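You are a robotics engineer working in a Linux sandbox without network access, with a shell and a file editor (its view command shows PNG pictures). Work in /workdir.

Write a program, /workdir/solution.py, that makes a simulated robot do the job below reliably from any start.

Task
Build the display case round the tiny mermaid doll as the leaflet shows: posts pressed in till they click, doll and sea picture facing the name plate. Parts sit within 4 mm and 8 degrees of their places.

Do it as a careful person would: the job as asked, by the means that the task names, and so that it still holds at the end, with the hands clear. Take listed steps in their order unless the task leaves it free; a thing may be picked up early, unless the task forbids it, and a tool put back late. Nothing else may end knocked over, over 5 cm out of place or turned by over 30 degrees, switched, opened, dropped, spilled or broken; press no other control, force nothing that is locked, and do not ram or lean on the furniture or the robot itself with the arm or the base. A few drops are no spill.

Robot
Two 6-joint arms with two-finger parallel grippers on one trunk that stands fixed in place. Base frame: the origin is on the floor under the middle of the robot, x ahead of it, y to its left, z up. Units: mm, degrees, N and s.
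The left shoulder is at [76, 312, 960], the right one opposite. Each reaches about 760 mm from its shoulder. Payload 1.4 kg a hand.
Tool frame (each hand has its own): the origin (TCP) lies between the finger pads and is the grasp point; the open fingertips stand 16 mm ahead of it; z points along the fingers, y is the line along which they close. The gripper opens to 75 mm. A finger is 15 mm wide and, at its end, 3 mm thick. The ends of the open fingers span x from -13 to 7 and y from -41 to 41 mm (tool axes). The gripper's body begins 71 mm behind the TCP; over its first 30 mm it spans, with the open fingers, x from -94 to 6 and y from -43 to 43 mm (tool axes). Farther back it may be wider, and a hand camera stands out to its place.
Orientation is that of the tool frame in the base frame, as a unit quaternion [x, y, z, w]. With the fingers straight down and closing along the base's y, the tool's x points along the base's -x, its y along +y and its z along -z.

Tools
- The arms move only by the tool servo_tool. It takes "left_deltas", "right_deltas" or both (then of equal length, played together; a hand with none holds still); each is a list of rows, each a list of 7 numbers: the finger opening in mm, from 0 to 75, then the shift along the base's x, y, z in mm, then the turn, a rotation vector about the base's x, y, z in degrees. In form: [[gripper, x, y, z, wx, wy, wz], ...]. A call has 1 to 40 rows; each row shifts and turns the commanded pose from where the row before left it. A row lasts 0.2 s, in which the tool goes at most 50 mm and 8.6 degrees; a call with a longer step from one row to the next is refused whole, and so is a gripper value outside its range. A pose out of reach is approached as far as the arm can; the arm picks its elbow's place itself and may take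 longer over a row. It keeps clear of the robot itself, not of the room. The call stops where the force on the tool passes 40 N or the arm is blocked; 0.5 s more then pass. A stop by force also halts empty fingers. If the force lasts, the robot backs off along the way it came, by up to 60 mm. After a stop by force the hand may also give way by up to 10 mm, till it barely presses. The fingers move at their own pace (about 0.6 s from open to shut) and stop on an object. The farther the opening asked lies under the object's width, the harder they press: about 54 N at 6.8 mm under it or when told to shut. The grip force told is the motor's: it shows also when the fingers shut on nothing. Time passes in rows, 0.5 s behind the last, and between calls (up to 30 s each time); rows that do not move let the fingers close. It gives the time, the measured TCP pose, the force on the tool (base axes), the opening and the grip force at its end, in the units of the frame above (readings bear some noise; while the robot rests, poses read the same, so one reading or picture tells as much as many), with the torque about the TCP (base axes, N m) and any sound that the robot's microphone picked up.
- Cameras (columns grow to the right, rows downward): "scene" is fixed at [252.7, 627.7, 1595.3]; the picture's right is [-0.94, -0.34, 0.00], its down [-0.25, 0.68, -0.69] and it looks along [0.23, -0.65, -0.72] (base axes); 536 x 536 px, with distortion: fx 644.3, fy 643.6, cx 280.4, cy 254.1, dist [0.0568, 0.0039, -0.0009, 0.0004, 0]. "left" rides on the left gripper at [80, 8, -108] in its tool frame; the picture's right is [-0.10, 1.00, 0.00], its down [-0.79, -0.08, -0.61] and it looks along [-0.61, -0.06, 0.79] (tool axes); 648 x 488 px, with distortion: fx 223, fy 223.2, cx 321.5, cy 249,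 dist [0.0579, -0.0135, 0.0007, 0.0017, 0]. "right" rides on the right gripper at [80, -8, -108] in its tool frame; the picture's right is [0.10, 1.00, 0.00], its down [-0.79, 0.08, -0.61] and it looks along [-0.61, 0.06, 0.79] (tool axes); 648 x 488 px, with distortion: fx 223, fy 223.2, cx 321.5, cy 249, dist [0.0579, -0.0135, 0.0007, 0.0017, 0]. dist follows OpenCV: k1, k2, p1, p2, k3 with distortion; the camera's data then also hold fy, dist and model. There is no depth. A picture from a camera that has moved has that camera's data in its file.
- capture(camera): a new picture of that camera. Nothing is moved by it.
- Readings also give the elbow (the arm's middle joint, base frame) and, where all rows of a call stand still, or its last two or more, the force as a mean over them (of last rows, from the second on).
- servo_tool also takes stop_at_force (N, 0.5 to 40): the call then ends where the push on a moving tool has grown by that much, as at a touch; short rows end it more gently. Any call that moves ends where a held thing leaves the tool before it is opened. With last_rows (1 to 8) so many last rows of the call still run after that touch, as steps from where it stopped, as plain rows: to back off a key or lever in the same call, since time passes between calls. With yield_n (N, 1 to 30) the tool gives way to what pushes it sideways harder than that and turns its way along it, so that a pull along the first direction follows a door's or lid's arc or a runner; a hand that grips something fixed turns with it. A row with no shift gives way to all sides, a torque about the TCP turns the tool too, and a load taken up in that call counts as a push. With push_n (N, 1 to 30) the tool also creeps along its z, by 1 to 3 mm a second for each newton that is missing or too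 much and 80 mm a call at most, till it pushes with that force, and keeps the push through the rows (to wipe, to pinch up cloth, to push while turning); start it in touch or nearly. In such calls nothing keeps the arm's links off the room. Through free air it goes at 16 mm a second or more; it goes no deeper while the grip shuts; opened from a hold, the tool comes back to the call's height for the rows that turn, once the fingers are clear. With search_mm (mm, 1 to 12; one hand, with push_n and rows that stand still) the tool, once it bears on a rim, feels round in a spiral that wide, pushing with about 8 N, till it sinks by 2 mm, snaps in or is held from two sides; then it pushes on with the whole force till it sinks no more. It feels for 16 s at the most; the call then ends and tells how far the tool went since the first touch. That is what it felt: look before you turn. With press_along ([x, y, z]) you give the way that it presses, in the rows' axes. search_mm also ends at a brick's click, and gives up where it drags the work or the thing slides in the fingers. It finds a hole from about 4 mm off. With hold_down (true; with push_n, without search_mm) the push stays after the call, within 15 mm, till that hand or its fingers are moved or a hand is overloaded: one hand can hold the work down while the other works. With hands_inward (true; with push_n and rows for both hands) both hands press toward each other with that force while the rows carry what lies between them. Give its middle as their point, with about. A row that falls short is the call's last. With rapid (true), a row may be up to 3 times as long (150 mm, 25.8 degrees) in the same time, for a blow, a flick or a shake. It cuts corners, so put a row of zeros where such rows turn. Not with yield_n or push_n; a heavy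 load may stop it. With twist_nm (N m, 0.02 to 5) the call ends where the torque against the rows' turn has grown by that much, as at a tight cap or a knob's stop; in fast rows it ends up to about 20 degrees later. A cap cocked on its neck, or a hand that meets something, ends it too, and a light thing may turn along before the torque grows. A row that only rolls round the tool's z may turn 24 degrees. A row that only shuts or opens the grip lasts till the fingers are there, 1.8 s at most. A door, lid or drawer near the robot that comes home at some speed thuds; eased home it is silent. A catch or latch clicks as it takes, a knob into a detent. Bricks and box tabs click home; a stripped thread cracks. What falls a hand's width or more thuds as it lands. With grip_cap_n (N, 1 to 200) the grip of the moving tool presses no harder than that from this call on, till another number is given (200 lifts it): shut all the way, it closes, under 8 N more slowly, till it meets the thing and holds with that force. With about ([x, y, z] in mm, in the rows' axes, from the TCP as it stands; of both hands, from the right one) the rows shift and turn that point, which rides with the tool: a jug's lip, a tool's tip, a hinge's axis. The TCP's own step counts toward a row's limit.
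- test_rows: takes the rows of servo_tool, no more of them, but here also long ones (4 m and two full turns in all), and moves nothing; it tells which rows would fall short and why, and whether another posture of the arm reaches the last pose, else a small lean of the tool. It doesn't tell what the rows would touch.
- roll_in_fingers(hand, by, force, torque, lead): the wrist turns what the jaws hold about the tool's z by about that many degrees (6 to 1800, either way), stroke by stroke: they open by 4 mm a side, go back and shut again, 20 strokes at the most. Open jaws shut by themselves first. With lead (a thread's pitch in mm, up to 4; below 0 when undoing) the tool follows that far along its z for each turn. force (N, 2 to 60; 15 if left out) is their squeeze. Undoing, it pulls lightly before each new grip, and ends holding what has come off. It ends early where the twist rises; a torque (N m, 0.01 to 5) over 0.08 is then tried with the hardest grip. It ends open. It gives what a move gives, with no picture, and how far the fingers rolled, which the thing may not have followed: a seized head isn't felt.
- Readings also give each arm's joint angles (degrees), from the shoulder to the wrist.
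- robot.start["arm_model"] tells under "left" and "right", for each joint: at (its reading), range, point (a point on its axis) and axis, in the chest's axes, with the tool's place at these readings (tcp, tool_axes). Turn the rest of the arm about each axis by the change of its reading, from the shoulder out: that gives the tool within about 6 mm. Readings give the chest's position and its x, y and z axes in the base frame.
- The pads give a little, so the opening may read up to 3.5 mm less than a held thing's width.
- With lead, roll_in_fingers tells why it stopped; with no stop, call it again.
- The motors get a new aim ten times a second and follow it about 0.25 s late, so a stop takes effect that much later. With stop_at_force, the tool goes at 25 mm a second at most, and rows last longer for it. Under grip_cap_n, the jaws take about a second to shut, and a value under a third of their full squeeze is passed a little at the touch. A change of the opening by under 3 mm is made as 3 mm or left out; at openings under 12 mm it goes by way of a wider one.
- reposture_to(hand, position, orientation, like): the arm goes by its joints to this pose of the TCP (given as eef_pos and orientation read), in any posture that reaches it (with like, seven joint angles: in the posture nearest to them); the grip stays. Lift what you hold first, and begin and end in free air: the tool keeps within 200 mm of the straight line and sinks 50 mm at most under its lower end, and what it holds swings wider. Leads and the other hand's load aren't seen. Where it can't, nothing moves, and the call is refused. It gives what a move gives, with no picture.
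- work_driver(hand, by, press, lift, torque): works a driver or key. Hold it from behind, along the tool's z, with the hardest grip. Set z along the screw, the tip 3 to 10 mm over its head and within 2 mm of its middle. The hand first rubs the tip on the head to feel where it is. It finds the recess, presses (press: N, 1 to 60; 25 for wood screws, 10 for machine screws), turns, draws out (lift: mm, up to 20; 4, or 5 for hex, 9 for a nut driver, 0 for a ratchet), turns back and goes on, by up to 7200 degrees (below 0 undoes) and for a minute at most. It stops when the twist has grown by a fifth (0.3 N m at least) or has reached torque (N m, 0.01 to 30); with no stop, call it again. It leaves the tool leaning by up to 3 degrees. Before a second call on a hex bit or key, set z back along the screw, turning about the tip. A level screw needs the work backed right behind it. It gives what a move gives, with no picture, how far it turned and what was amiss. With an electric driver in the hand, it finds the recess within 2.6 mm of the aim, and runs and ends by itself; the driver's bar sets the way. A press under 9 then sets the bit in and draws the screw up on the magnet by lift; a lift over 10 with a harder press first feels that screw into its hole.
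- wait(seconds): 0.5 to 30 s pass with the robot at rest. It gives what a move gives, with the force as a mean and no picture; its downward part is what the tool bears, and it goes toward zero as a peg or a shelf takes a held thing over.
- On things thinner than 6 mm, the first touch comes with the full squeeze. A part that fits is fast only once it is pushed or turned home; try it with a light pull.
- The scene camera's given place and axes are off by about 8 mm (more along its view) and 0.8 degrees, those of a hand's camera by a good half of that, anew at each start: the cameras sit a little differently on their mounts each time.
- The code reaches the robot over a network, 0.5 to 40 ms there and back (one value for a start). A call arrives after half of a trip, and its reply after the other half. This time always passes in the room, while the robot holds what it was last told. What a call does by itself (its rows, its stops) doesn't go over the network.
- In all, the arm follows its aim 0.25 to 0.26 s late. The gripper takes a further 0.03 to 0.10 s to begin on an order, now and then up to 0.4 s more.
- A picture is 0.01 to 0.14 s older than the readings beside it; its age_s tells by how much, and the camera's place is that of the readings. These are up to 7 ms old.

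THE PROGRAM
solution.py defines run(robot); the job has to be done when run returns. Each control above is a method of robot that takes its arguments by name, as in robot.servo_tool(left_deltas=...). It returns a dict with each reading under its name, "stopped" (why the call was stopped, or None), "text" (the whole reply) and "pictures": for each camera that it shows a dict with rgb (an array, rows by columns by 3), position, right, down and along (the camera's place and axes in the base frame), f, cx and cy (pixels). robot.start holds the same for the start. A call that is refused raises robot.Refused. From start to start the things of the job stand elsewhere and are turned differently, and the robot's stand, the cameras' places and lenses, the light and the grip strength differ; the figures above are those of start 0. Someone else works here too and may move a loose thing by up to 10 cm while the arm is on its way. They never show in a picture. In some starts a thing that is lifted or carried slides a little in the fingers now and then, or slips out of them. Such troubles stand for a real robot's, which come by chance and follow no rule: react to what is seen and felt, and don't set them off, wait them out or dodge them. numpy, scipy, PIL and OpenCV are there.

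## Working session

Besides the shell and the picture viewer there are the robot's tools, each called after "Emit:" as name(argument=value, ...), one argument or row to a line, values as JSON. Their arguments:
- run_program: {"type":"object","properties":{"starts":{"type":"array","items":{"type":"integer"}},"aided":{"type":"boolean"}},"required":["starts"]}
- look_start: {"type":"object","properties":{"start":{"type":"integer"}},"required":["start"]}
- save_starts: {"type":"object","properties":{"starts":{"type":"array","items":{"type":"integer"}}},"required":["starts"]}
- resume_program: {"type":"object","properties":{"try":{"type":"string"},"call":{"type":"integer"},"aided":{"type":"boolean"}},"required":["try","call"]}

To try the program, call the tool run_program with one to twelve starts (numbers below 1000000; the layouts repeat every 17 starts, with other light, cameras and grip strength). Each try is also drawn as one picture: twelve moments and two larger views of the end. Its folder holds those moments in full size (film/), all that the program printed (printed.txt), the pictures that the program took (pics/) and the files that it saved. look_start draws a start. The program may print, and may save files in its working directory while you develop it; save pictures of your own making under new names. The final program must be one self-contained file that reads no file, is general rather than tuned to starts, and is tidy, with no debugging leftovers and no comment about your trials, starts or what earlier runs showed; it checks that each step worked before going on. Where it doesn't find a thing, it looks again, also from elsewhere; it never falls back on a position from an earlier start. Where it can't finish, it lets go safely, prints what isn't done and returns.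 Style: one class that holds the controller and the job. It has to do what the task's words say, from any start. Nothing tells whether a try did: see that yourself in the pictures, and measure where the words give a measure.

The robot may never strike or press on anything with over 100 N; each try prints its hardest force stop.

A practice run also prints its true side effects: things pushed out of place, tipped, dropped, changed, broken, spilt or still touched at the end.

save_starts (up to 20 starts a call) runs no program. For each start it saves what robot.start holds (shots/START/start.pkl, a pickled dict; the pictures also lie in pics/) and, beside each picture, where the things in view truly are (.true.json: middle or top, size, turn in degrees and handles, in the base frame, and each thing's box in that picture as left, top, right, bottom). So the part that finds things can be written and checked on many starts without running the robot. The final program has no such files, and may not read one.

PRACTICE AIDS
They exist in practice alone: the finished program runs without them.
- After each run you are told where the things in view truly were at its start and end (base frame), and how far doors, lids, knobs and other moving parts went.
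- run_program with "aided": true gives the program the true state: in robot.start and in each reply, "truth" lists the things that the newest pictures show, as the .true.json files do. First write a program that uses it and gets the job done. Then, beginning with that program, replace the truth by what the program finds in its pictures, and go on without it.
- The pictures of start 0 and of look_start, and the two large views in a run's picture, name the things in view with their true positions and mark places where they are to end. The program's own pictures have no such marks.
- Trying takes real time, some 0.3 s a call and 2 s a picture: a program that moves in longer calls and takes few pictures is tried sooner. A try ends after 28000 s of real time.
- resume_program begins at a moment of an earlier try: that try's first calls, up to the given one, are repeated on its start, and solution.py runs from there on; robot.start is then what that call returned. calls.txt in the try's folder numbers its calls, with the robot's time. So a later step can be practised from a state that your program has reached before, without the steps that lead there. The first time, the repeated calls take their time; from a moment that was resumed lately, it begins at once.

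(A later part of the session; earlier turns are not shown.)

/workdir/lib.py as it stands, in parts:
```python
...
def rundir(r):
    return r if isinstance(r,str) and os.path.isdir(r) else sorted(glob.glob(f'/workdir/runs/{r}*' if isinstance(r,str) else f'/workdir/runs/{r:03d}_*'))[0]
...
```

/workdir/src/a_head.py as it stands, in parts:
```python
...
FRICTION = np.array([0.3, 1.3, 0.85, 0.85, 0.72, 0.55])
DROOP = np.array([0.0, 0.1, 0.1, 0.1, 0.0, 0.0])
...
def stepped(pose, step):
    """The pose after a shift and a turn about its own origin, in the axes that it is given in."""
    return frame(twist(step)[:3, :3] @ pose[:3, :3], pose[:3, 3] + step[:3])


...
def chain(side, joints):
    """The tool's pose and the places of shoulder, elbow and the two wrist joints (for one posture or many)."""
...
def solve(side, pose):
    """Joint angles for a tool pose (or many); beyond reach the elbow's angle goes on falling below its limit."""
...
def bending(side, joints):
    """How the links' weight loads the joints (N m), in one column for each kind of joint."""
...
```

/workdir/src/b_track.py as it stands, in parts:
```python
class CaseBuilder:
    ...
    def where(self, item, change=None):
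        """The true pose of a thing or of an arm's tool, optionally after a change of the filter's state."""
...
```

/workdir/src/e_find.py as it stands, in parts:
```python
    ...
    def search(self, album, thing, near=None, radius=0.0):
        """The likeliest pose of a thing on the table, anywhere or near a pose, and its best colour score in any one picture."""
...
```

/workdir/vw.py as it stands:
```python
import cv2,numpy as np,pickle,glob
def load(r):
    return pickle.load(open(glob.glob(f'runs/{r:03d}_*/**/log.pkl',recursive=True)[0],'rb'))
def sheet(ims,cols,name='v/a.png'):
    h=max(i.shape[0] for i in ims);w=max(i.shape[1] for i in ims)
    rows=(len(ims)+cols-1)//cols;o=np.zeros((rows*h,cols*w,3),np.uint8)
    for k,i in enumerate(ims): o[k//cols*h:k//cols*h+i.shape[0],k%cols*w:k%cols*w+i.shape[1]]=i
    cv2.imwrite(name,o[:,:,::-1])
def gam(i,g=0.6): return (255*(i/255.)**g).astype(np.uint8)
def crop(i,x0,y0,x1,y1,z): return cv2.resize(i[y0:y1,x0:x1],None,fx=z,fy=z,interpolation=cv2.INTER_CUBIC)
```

```bash
cd /workdir && awk '/===== front pane/,/END/' runs/023_start30/log.txt | grep -v '^route\|^viewp\|^   #\|^  track' | cut -c1-150 | grep -n "choose\|pick\|lower\|place()\|seat\|set_down\|TEXT\|align" | awk 'NR<48 || (NR>190 && NR<215)' ; awk '/===== front pane/,/END/' runs/023_start30/log.txt | grep -B32 -A6 thud | cut -c1-170
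```

```text
2:choose((pane 0),plinth,[  0. -50.  22.]y0) -> [pane 0 left az-0 ln30 x0 z98 rooms [44. 22.] clear 20 worth -3.6] cpu0 
3:choose((pane 0),None,[407.8 115.6 735. ]y-96) -> [pane 0 left az-0 ln35 x-32 z45 rooms [45. 37.] clear 11 worth -4.5] cpu0 
5:pick() -> True cpu2 astray [  8.5 -23.4   0.7   0.6   0.1   4. ]
8:choose((pane 0),plinth,[  0. -50.  22.]y0) -> [pane 0 left az-0 ln30 x0 z98 rooms [46. 22.] clear 20 worth -3.6] cpu0 
10:pick() -> True cpu1 astray [-163.3    0.9  -17.     3.5    0.1    3. ]
13:align() -> None cpu1 astray [  0.3  -0.5 108.5  -0.9   0.6  -0.3]
14:lower(105.00,4) -> 105.39 cpu0 astray [  0.3   0.9 105.4  -0.2   0.3  -0.3]
15:lower(80,6) -> 80.03 cpu0 astray [ 0.7  0.8 80.  -0.4  0.4 -0. ]
16:lower(50,6) -> 55.16 cpu0 astray [ 1.1  0.8 55.2 -0.2 -0.   0.1]
17:seat_pane() -> False cpu1 astray [ 1.1  0.8 55.2 -0.2 -0.   0.1]
19:align() -> None cpu1 astray [  0.8  -0.5 110.8  -0.8   0.4  -0.3]
20:lower(105.00,4) -> 104.43 cpu0 astray [  0.    0.7 104.4  -0.1   0.4  -0. ]
21:lower(80,6) -> 83.91 cpu0 astray [ 0.2  1.1 83.9 -0.1  0.4  0. ]
22:lower(50,6) -> 55.42 cpu0 astray [ 0.6  0.9 55.4 -0.  -0.1  0.1]
23:seat_pane() -> False cpu1 astray [ 0.6  0.9 55.4 -0.  -0.1  0.1]
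25:align() -> None cpu1 astray [  0.3   1.  112.8  -0.3   0.1  -0.1]
26:lower(105.00,4) -> 103.03 cpu0 astray [  0.3   1.3 103.   -0.3   0.1   0. ]
27:lower(80,6) -> 81.98 cpu0 astray [ 0.6  1.1 82.  -0.4 -0.   0.1]
28:lower(50,6) -> 55.41 cpu0 astray [ 1.2  0.9 55.4 -0.1 -0.3  0.1]
29:seat_pane() -> False cpu1 astray [ 1.2  0.9 55.4 -0.1 -0.3  0.1]
31:align() -> None cpu2 astray [ -0.3  -0.2 112.1  -0.8   0.6  -0.2]
32:lower(105.00,4) -> 103.55 cpu0 astray [  0.1   1.3 103.5  -0.4  -0.    0.1]
33:lower(80,6) -> 80.67 cpu0 astray [ 0.2  0.9 80.7 -0.6 -0.   0.2]
34:lower(50,6) -> 54.00 cpu0 astray [ 0.9  0.6 54.  -0.4 -0.3  0.2]
35:lower(20,6) -> 26.36 cpu0 astray [ 1.2 -0.1 26.4 -0.6 -0.2  0.2]
36:seat_pane() -> False cpu1 astray [ 1.2 -0.1 26.4 -0.6 -0.2  0.2]
38:align() -> None cpu1 astray [ -0.5  -0.8 113.2  -0.6   0.4  -0.2]
39:lower(105.00,4) -> 105.98 cpu0 astray [  0.1   1.2 106.   -0.5  -0.    0.1]
40:lower(80,6) -> 79.25 cpu0 astray [ 0.7  0.9 79.2 -0.5 -0.2  0.1]
41:lower(50,6) -> 52.47 cpu0 astray [ 1.1  0.7 52.5 -0.3 -0.4  0.1]
42:lower(20,6) -> 24.78 cpu0 astray [ 1.2  0.5 24.8 -0.2 -0.3  0.1]
43:lower(-2,6) -> 3.58 cpu0 astray [ 1.3 -0.2  3.6 -0.4 -0.2  0.1]
44:seat_pane() -> False cpu2 astray [ 1.3 -0.2  3.6 -0.4 -0.2  0.1]
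46:align() -> None cpu1 astray [  0.5   0.3 112.6  -0.4   0.2   0. ]
47:lower(105.00,4) -> 104.93 cpu0 astray [ -0.3   0.7 104.9  -0.2   0.2  -0.1]
48:lower(80,6) -> 81.64 cpu0 astray [-0.2  0.8 81.6 -0.1  0.2 -0.1]
49:lower(50,6) -> 55.71 cpu0 astray [ 0.   1.2 55.7  0.3 -0.  -0.1]
50:seat_pane() -> False cpu1 astray [ 0.   1.2 55.7  0.3 -0.  -0.1]
52:align() -> None cpu1 astray [  0.4  -0.  111.9  -0.4   0.3  -0.4]
53:lower(105.00,4) -> 105.59 cpu0 astray [  0.3   1.  105.6  -0.4   0.2  -0.2]
54:lower(80,6) -> 80.13 cpu0 astray [-0.2  1.  80.1 -0.3  0.2  0.1]
55:lower(50,6) -> 51.82 cpu0 astray [ 0.1  0.9 51.8 -0.1 -0.2  0.1]
56:lower(20,6) -> 24.68 cpu0 astray [ 0.1  1.  24.7  0.1 -0.3  0.1]
57:lower(-2,6) -> 3.11 cpu0 astray [ 0.4  0.7  3.1 -0.  -0.4  0.1]
58:seat_pane() -> False cpu2 astray [ 0.4  0.7  3.1 -0.  -0.4  0.1]
60:align() -> None cpu1 astray [ -0.3   0.2 111.9  -0.5   0.2  -0.2]
61:lower(105.00,4) -> 105.67 cpu0 astray [ -0.5   1.3 105.7  -0.3   0.3  -0. ]
241:lower(20,6) -> 27.77 cpu0 astray [ 1.   0.4 27.8  0.2 -0.5  0. ]
242:seat_pane() -> False cpu1 astray [ 1.   0.4 27.8  0.2 -0.5  0. ]
244:align() -> None cpu2 astray [ -0.3   1.2 113.9  -0.2   0.2  -0.4]
245:lower(105.00,4) -> 108.34 cpu0 astray [  0.2   1.1 108.3   0.4  -0.3  -0.3]
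246:lower(80,6) -> 84.83 cpu0 astray [ 0.6  0.9 84.8  0.3 -0.3 -0.3]
247:lower(50,6) -> 55.91 cpu0 astray [ 1.   0.7 55.9  0.5 -0.5 -0.3]
248:seat_pane() -> False cpu1 astray [ 1.   0.7 55.9  0.5 -0.5 -0.3]
250:align() -> None cpu1 astray [ -1.2  -1.5 113.1  -0.5   0.4  -0.3]
251:lower(105.00,4) -> 105.95 cpu0 astray [  0.4   0.3 105.9   0.1  -0.1  -0.3]
252:lower(80,6) -> 85.77 cpu0 astray [ 0.7  0.6 85.8  0.5 -0.3 -0.2]
253:seat_pane() -> False cpu1 astray [ 0.7  0.6 85.8  0.5 -0.3 -0.2]
255:align() -> None cpu1 astray [  0.4   1.  114.2  -0.2   0.2  -0.4]
256:lower(105.00,4) -> 112.21 cpu0 astray [ -0.4   1.3 112.2   0.4  -0.3  -0.1]
257:seat_pane() -> False cpu0 astray [ -0.4   1.3 112.2   0.4  -0.3  -0.1]
260:align() -> None cpu1 astray [-1.   0.2 13.  -0.1  0.1 -0.2]
261:lower(-2,3) -> 3.75 cpu0 astray [-2.1  0.   3.8  0.1  0.1 -0. ]
262:set_down() -> False cpu0 astray [-2.1  0.   3.8  0.1  0.1 -0. ]
264:align() -> None cpu1 astray [-0.2  0.  12.6 -0.  -0.  -0.2]
265:lower(-2,3) -> 2.59 cpu0 astray [-1.3  0.1  2.6 -0.1  0.2 -0.1]
266:set_down() -> False cpu0 astray [-1.3  0.1  2.6 -0.1  0.2 -0.1]
268:align() -> None cpu1 astray [-0.3 -1.4 12.5 -0.5  0.   0. ]
269:lower(-2,3) -> 12.41 cpu0 astray [-0.2 -1.  12.4 -0.5 -0.2  0.3]
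270:set_down() -> False cpu0 astray [-0.2 -1.  12.4 -0.5 -0.2  0.3]
272:align() -> None cpu1 astray [-1.5 -1.1 12.7 -0.3  0.1 -0.1]
   #3090 t=3455.0 l n=2 p=[399.  115.  852.1] lag=[-2.2 -1.1 -7.2  0.4  0.7  0.8] F=[-2.3  0.8  0.5] w=2.1
   #3091 t=3456.2 l n=2 p=[401.  114.4 853.8] lag=[ 4.2 -5.3 -2.8 -0.1 -0.4  0.8] F=[-6.7  3.3 -1.3] w=2.1
   #3092 t=3457.3 l n=2 p=[401.2 114.3 853.9] lag=[ 0.2 -4.  -7.2  0.2  0.1  0.7] F=[-3.9  3.   1.2] w=2.1
   #3093 t=3458.4 l n=2 p=[401.2 114.3 853.9] lag=[ 0.2 -4.7 -8.3  0.2 -0.   0.6] F=[-1.1  0.5  0.8] w=2.1
  track l1053 plinth:80 doll:79 lid:97 rack:84 block:91 post1:51 post2:54 post3:63 pane0:82 pane1:58 pane2:55 backdrop:90 
  track r1054 plinth:77 doll:85 lid:100 rack:98 block:71 post0:82 post1:55 post2:89 post3:42 pane0:91 pane1:89 pane2:32 backdrop:74 
   #3096 t=3460.5 l n=2 p=[401.9 113.5 854.3] lag=[-0.1 -4.3 -9.4  0.2  0.   0.5] F=[-0.4  0.3  1.4] w=2.1
   #3097 t=3461.6 l n=2 p=[402.7 113.2 854.4] lag=[ -1.2  -3.5 -11.4   0.3   0.3   0.5] F=[0.  0.9 1.2] w=2.1
   #3098 t=3462.7 l n=2 p=[402.7 112.6 853. ] lag=[ -2.8  -2.6 -11.8   0.7   0.7   0.5] F=[1.3 0.7 2.5] w=2.1
   #3099 t=3463.9 l n=2 p=[398.7 114.3 853.1] lag=[-4.1 -2.   1.2  0.4  0.   0.7] F=[ 6.1 -2.6 -1.7] w=2.1
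   #3100 t=3465.1 l n=2 p=[398.7 114.4 853.7] lag=[ 5.1 -5.8 -1.9  0.2 -0.7  0.6] F=[-5.9  2.2 -1.2] w=2.1
   #3101 t=3466.2 l n=2 p=[401.  114.4 854.2] lag=[ 5.8 -6.1 -3.3 -0.1 -0.9  0.7] F=[-6.6  3.3 -0.3] w=2.1
  track l1055 plinth:80 doll:78 lid:96 rack:84 block:93 post1:48 post2:58 post3:68 pane0:78 pane1:65 pane2:60 backdrop:97 
  track r1056 plinth:91 doll:86 lid:100 rack:98 block:92 post0:92 post1:62 post2:91 post3:44 pane0:93 pane1:85 pane2:39 backdrop:63 
   #3104 t=3468.3 l n=2 p=[401.  114.3 851.4] lag=[-0.5 -7.5 -6.8 -0.9  0.1  0.3] F=[-4.   1.5  0.9] w=2.1
   #3105 t=3469.4 l n=2 p=[401.  114.3 851.4] lag=[ 0.2 -8.1 -7.1 -1.  -0.1  0.2] F=[-4.   1.9  1.9] w=2.1
   #3106 t=3470.6 l n=2 p=[403.  112.8 851.9] lag=[-0.8 -7.  -8.2 -0.8  0.2  0.2] F=[0.5 0.6 1.1] w=2.1
   #3107 t=3471.7 l n=2 p=[404.1 112.4 852.2] lag=[-1.8 -4.2 -9.7  0.2  0.2  0.3] F=[-0.9  0.2  1.1] w=2.1
   #3108 t=3472.8 l n=2 p=[402.8 112.9 849. ] lag=[ -2.1  -3.6 -10.    0.5   0.5   0.3] F=[ 2.4 -0.2  1.2] w=2.1
   #3109 t=3473.9 l n=2 p=[401.7 113.3 848.5] lag=[ -9.2   0.4 -11.9   1.4   2.4   0.4] F=[1.1 0.4 2.1] w=2.1
   #3110 t=3475.0 l n=2 p=[401.6 113.5 847.8] lag=[ -8.3   0.4 -12.2   1.4   1.8  -0.5] F=[-1.4  0.3  0.8] w=2.1
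align() -> None cpu2 astray [ 0.1 -0.4 13.1  0.1 -0.1 -0.3]
   #3111 t=3477.4 l n=8 p=[402.8 113.3 839.1] lag=[ -2.7  -1.  -14.8   0.8   0.8   0.3] F=[ 0.  -0.6  4.2] w=2.1
  track l1057 plinth:83 doll:80 lid:99 rack:84 block:98 post1:47 post2:61 post3:70 pane0:87 pane1:67 backdrop:82 
  track r1058 plinth:93 doll:87 lid:100 rack:97 block:87 post0:92 post1:68 post2:91 post3:42 pane0:83 pane1:88 pane2:33 backdrop:89 
lower(-2,3) -> 4.49 cpu0 astray [-0.   0.3  4.5  0.3  0.1 -0.3]
set_down() -> False cpu0 astray [-0.   0.3  4.5  0.3  0.1 -0.3]
   #3114 t=3480.2 l n=6 p=[398.9 115.5 860.1] lag=[ 7.6 -4.9 11.4 -0.8 -2.6  0.3] F=[-1.4  0.1 -3.2] w=2.1
place(g,8) -> False cpu19 astray [-2.8 -4.3 25.6 -1.   0.5 -0.3]
   #3115 t=3481.5 l n=3 p=[397.3 116.9 859.7] lag=[ 2.3 -1.8  1.5 -0.4 -0.7 -0.1] F=[ 0.8 -1.9 -1.1] w=2.1
   #3116 t=3482.6 l n=1 p=[397.7 117.5 859.7] lag=[ 2.2 -2.3  1.6 -0.3 -0.8 -0.2] F=[ 2.7 -2.6 -0.4] w=20.1
   #3117 t=3484.9 l n=8 p=[394.3 119.  920.1] lag=[ 4.7 -4.  10.6 -0.9 -1.9 -0.1] F=[-1.6 -0.1 -4.8] w=20.1
TEXT heard: thud 
bring() -> False cpu72 astray [-163.8    1.3  -16.4    4.5   -0.     3.1]
choose((pane 0),plinth,[  0. -50.  22.]y0) -> [pane 0 left az-0 ln30 x0 z98 rooms [45. 22.] clear 20 worth -3.6] cpu0 
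arrange_rack((pane 0),[  0. -50.  22.]y0) -> True cpu0 
choose((pane 0),plinth,[  0. -50.  22.]y0) -> [pane 0 left az-0 ln30 x0 z98 rooms [46. 22.] clear 20 worth -3.6] cpu0 
viewpoint(right,<(4, 3)>,<dict>,((<(7, 284, 3)>,<(284,)>)),[ 0.99 -0.14 -0.  ],pane 0) -> (0.00,[ 276.9 -148.5  968.9]y-135) cpu0 
route(right,[ 28.53 -38.95 145.92  22.2   77.09 -10.32]) -> <(11, 6)> cpu0 
```

```bash
cd /workdir && cat > t34.py <<'E'
from lib import *
import re
def data(run):
    J=[l.split() for l in open(run+'/joints.txt') if l[0]=='J']
    L=[l for l in open(run+'/log.txt') if l.startswith('   #')]
    out={'l':[],'r':[]}; prev=None; last={'l':np.zeros(6),'r':np.zeros(6)}
    for j,l in zip(J,L):
        q=np.array(j[2:],float).reshape(2,6); k=j[1]; i=int(k=='r'); side=2*i-1
        lag=np.array(re.search(r'lag=\[(.*?)\]',l)[1].split(),float); w=float(re.search(r'w=([\d.]+)',l)[1]); n=int(re.search(r' n=(\d+)',l)[1])
        if prev is not None:
            aim=solve(side,stepped(chain(side,q[i])[0],lag))
            out[k].append(np.r_[q[i],q[i]-prev[i],aim-q[i],bending(side,q[i]).sum(1),w,n])
        prev=q
    return {k:np.array(v) for k,v in out.items()}
if __name__=='__main__':
  for run in sorted(glob.glob('runs/02[23]_start*')):
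    if len(glob.glob(run+'/shot*'))<60: continue
    for k,D in data(run).items():
        s=f'{run[9:]} {k} '
        for j in range(6):
            for w in (1,-1):
                m=(w*D[:,6+j]>.5)&(w*D[:,6+j]<8)
                v=D[m,12+j]
                s+=f'{np.median(v):5.2f}({1.48*np.median(abs(v-np.median(v))):.2f})' if m.sum()>4 else '     -     '
            s+='|'
        print(s)
E
python3 t34.py
```

```text
start18 l      -     -0.56(0.18)| 0.86(0.27)-1.30(0.28)| 1.18(0.46)-0.93(0.47)| 0.32(3.24)-1.29(0.50)|     -     -1.06(0.32)|-0.15(0.57)-0.33(0.17)|
start18 r      -          -     | 1.24(0.26)-1.40(0.31)| 0.24(0.50)     -     |     -     -0.51(0.96)|     -          -     |     -          -     |
start22 l      -          -     | 1.08(0.27)-1.23(0.50)| 0.83(0.46)-1.21(0.36)| 0.44(0.43)-1.05(0.57)|     -          -     |     -     -0.52(0.26)|
start22 r  0.34(0.20)     -     | 1.16(0.41)-1.10(0.49)| 0.67(0.55)-0.55(1.12)|     -     -0.47(1.72)|     -          -     |     -          -     |
start25 l      -          -     | 1.20(0.29)-1.12(0.42)| 0.78(0.48)-1.19(0.39)|-0.92(2.04)-1.00(0.64)|     -     -0.75(0.31)| 0.12(0.35)-0.74(0.25)|
start25 r      -          -     | 1.27(0.31)-1.43(0.26)| 0.64(0.42)     -     |     -     -0.81(1.06)|     -          -     |     -          -     |
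start38 l      -          -     | 0.99(0.26)-1.11(0.47)| 1.09(0.49)-1.06(0.67)|-0.86(1.49)-1.10(0.97)|     -          -     | 2.05(0.22)-1.39(0.74)|
start38 r      -          -     | 1.68(0.76)-1.29(0.78)| 0.70(0.37)     -     |     -     -0.84(1.13)|     -          -     |     -          -     |
start28 l      -     -0.41(0.33)| 1.05(0.37)-1.12(0.46)| 0.81(0.45)-1.50(0.58)|-0.77(2.08)-1.05(0.77)| 0.68(0.47)     -     | 0.47(0.26)-0.56(0.17)|
start28 r      -          -     |     -          -     | 0.52(0.45)     -     |     -     -1.10(0.61)|     -          -     |     -          -     |
start29 l  0.69(0.08)-0.64(0.07)| 1.06(0.15)-1.43(0.55)| 0.57(0.41)-1.11(0.57)| 0.05(1.02)-0.43(0.80)|     -          -     | 2.49(0.41)-1.06(0.73)|
start29 r      -          -     | 1.15(0.27)-1.19(0.85)| 1.04(0.52)-0.09(0.46)|-0.13(0.24)-0.70(0.74)|     -          -     |     -          -     |
start30 l  0.69(0.40) 0.11(0.14)| 1.13(0.58)-1.42(0.73)| 1.37(0.83)-0.03(0.84)|-0.44(0.37)-1.75(0.55)| 0.60(0.22)-0.67(0.24)| 0.80(0.57)-0.28(0.57)|
start30 r      -          -     | 0.75(0.36)-1.27(0.80)| 0.96(0.43)-1.08(0.32)|-0.10(0.22)-0.84(0.72)|     -          -     |     -          -     |
start31 l      -          -     | 0.73(0.39)-1.29(0.35)| 0.73(0.47)-1.08(0.65)| 0.45(0.68)-0.58(0.68)|     -          -     | 1.83(0.43)-1.15(0.70)|
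start31 r      -          -     | 1.09(0.38)-1.39(0.21)| 0.69(0.63)     -     |     -     -0.90(0.65)|     -          -     |     -          -     |
start34 l      -          -     | 1.05(0.27)-1.29(0.64)| 0.99(0.45)-0.64(1.00)| 0.32(0.56)-1.25(0.43)| 0.62(0.25)     -     | 0.94(0.37)-0.61(0.42)|
start34 r      -          -     | 1.00(0.14)-1.46(0.44)| 0.81(0.22)-0.85(0.26)|-0.15(0.24)-1.01(0.52)|     -          -     |     -          -     |
start36 l  1.14(0.26) 0.49(0.27)| 1.18(0.35)-0.87(0.39)| 1.03(0.54)-0.82(0.45)|-0.24(0.62)-1.62(0.92)| 1.29(0.16) 0.07(0.33)| 2.82(0.23) 1.65(0.27)|
start36 r      -     -0.46(0.12)|     -          -     |     -          -     |     -          -     |     -          -     |     -          -     |
start37 l      -     -0.21(0.12)| 0.80(0.27)-1.00(1.01)| 1.51(0.63)-0.40(0.54)|-0.72(1.85)-1.79(0.57)|     -          -     |     -          -     |
start37 r      -          -     | 0.68(0.39)-1.75(0.35)| 1.55(0.64)-0.02(0.42)| 0.12(0.31)-1.75(0.78)|     -          -     |     -          -     |
```

```bash
cd /workdir && grep -c TEXT runs/023_start36/log.txt; grep TEXT runs/023_start3[0-7]/log.txt | grep -v snap | cut -c1-420; cat > t35.py <<'E'
from t34 import *
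run=rundir(sys.argv[1]); D=data(run)[sys.argv[2]]
for i,d in enumerate(D):
    if d[-1]>=6: 
        s=np.sign(d[6:12])*(abs(d[6:12])>1)
        print(i,int(d[-1]),d[:6].round(),np.where(s!=0,d[12:18]+DROOP-s*FRICTION,np.nan).round(1),d[-2])
E
python3 t35.py 023_start36 l | head -50
```

```text
9
runs/023_start30/log.txt:TEXT left hand out of reach, approached as far as the arm can: row 20 (row 20: the arm can't take that pose from this posture; short by 8.0 mm and 2.0 degrees) (row 20: the arm can't take that pose from this posture; short by 8.0 mm and 2.0 degrees
runs/023_start30/log.txt:TEXT left hand out of reach, approached as far as the arm can: row 5 (row 5: the arm would meet the other arm; short by 7.0 mm and 0.0 degrees) (row 5: the arm would meet the other arm; short by 7.0 mm and 0.0 degrees
runs/023_start30/log.txt:TEXT heard: thud 
runs/023_start36/log.txt:TEXT left hand out of reach, approached as far as the arm can: row 14 (row 14: the arm would meet the other arm; short by 4.0 mm and 1.0 degrees) (row 14: the arm would meet the other arm; short by 4.0 mm and 1.0 degrees
runs/023_start36/log.txt:TEXT left hand out of reach, approached as far as the arm can: row 1 (row 1: the arm would meet the other arm; short by 4.0 mm and 1.0 degrees) (row 1: the arm would meet the other arm; short by 4.0 mm and 1.0 degrees
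runs/023_start36/log.txt:TEXT left hand out of reach, approached as far as the arm can: row 1 (row 1: the arm would meet the other arm; short by 3.0 mm and 1.0 degrees) (row 1: the arm would meet the other arm; short by 3.0 mm and 1.0 degrees
runs/023_start36/log.txt:TEXT left hand out of reach, approached as far as the arm can: row 1 (row 1: the arm would meet the other arm; short by 3.0 mm and 1.0 degrees) (row 1: the arm would meet the other arm; short by 3.0 mm and 1.0 degrees
runs/023_start36/log.txt:TEXT left hand out of reach, approached as far as the arm can: row 1 (row 1: the arm would meet the other arm; short by 3.0 mm and 1.0 degrees) (row 1: the arm would meet the other arm; short by 3.0 mm and 1.0 degrees
0 7 [-18.  -2.  92.  76.  78. -41.] [-0.1 -0.4 -0.2  0.5 -0.2 -0.1] 75.0
1 17 [21. -3. 93. 72. 92. 13.] [-0.1  0.4  nan  0.  -0.3 -0.2] 75.0
2 29 [   0.   31.   80.   78.   52. -106.] [-0.1  0.3 -0.6  0.5 -0.4 -0.5] 75.0
3 20 [-0. 38. 68. 50. 88.  2.] [ nan  0.   0.  -0.   0.1  0. ] 75.0
4 13 [-12.  -4. 120.  48. 105.  48.] [-0.3  0.8 -0.2  0.1 -0.1 -0.3] 75.0
5 28 [ 12.  37.  70.  60.  66. -63.] [-0.1  0.1 -0.1  0.  -0.1 -0.2] 34.4
7 9 [ 13.  39.  82.  46.  66. -62.] [ nan  0.1 -0.   0.2  nan  nan] 34.4
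10 14 [ 13.  38.  54.  76.  66. -62.] [ nan  2.7 -0.3  0.1  nan  nan] 17.2
11 25 [ -3.   7. 118.  30. 101.  31.] [-0.3  0.3  0.  -0.2 -0.1 -0. ] 17.2
12 6 [ -4.  10. 121.  25. 101.  31.] [ nan -0.2  0.1 -0.3  nan  nan] 17.2
35 9 [ -4.   6. 115.  35. 102.  31.] [ nan  0.6 -0.5  0.2  nan  nan] 34.2
36 9 [13. 25. 91. 39. 98. 23.] [-0.4 -0.2  0.1 -0.2 -0.2 -0.3] 34.2
39 9 [12. 30. 99. 26. 98. 22.] [ nan  0.1 -0.2  0.1  nan  nan] 34.2
45 15 [12. 24. 72. 59. 98. 23.] [ nan  3.  -0.9  0.5  nan  nan] 17.2
46 7 [  9.  22. 100.  39. 106.  44.] [-0.1  0.2 -0.2 -0.   0.2 -0. ] 17.2
47 6 [  9.  23. 103.  33. 106.  44.] [ nan  0.1 -0.1 -0.2  nan  nan] 17.2
74 9 [  9.  20.  98.  42. 106.  44.] [ nan  0.3 -0.3  0.1  nan  nan] 34.2
75 22 [-34.  28.  89.  61.  58. -90.] [ 0.1  0.1 -0.4  0.2 -0.1 -0.4] 20.2
77 8 [-34.  33.  96.  50.  58. -91.] [ nan  0.3 -0.6  0.5  nan  nan] 20.2
80 14 [-34.  27.  74.  78.  58. -90.] [ nan  1.3 -0.9  0.4  nan  nan] 2.1
81 11 [ -6.  11.  89.  60.  63. -54.] [-0.   0.3 -0.   0.   0.1 -0.2] 2.1
82 6 [ -6.  11.  95.  54.  63. -54.] [ nan  nan -0.6  0.4  nan  nan] 2.1
105 7 [ -6.  12. 103.  45.  63. -54.] [ nan  nan  0.  -0.3  nan  nan] 2.1
106 8 [ -6.  14. 108.  38.  63. -54.] [ nan  0.2 -0.3 -0.   nan  nan] 2.1
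107 8 [ -6.  16. 113.  32.  63. -54.] [ nan  0.5 -0.6  0.3  nan  nan] 2.1
108 6 [ -6.  18. 115.  27.  63. -54.] [ nan  0.4 -0.6  0.3  nan  nan] 2.1
111 8 [ -6.  13. 107.  40.  63. -54.] [ nan  0.2 -0.2  0.1  nan  nan] 20.2
112 16 [ 26.  22. 103.  34.  95.  20.] [ 0.2 -0.  -0.2  0.   0.4  0.9] 44.1
118 8 [ 27.  27. 109.  23.  95.  20.] [ nan  0.4 -0.4 -0.1  nan  nan] 44.1
122 15 [27. 18. 84. 57. 95. 20.] [ nan  0.8 -0.4  0.2  nan  2.1] 24.2
123 13 [  7.  12. 117.  34. 101.  41.] [ 0.8  0.3  0.4 -0.2  0.6  2.2] 24.2
124 6 [  7.  14. 120.  29. 101.  41.] [ nan  0.2 -0.   0.1  nan  nan] 24.2
167 8 [  7.  10. 114.  39. 102.  39.] [nan 0.7 0.1 0.1 nan 2.3] 44.2
168 23 [  9.  54.  42.  73.  65. -67.] [ 0.6 -0.4  1.5 -1.6  0.2  2. ] 34.2
172 9 [ 10.  54.  57.  58.  65. -67.] [ nan  nan  0.9 -1.3  nan  nan] 34.2
179 10 [ 10.  55.  38.  76.  65. -67.] [ nan  nan  0.1 -0.8  nan  2.3] 17.4
180 26 [ -2.  -6. 130.  40.  68. -54.] [ 0.9  2.1  0.6 -1.3  0.5  1.6] 17.2
181 7 [ -2.  -3. 134.  33.  68. -53.] [ nan -0.6  1.1 -1.7  nan  nan] 17.2
232 9 [ -3.  -7. 126.  46.  68. -57.] [ nan  0.1  0.9 -1.4  nan  2.8] 34.2
233 14 [ 9. 36. 73. 44. 96. 18.] [ 0.5  0.2  0.4 -0.1  0.7  1.9] 34.2
236 9 [10. 40. 82. 32. 97. 18.] [ nan  0.1  0.5 -0.4  nan  nan] 34.2
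240 15 [10. 40. 46. 68. 97. 19.] [ nan  nan  0.9 -0.5  nan  nan] 17.2
241 16 [ 13.   6. 119.  34.  72. -40.] [ 0.6  0.4  0.6 -1.2  0.5  2.2] 17.2
242 6 [ 13.   8. 122.  28.  72. -39.] [ nan -0.1  0.4 -1.1  nan  nan] 17.2
403 9 [ 12.   4. 115.  40.  70. -41.] [ nan  0.5  0.6 -1.2  nan  2.2] 34.2
404 17 [-35.  20. 101.  59.  58. -93.] [ 0.5 -0.9  1.6 -1.8 -0.3  2.1] 20.2
409 9 [-35.  24. 108.  46.  58. -92.] [ nan -0.6  1.5 -1.7  nan  nan] 20.2
414 14 [-34.  17.  84.  78.  58. -92.] [ nan -0.5  1.4 -1.4  nan  nan] 2.1
415 19 [  2.  -9. 110.  52. 105.  33.] [ 0.9  0.4  0.6 -0.3  0.8  2.3] 2.1
416 7 [  3.  -9. 116.  45. 105.  34.] [ nan  nan  0.3 -0.1  nan  nan] 2.1
```

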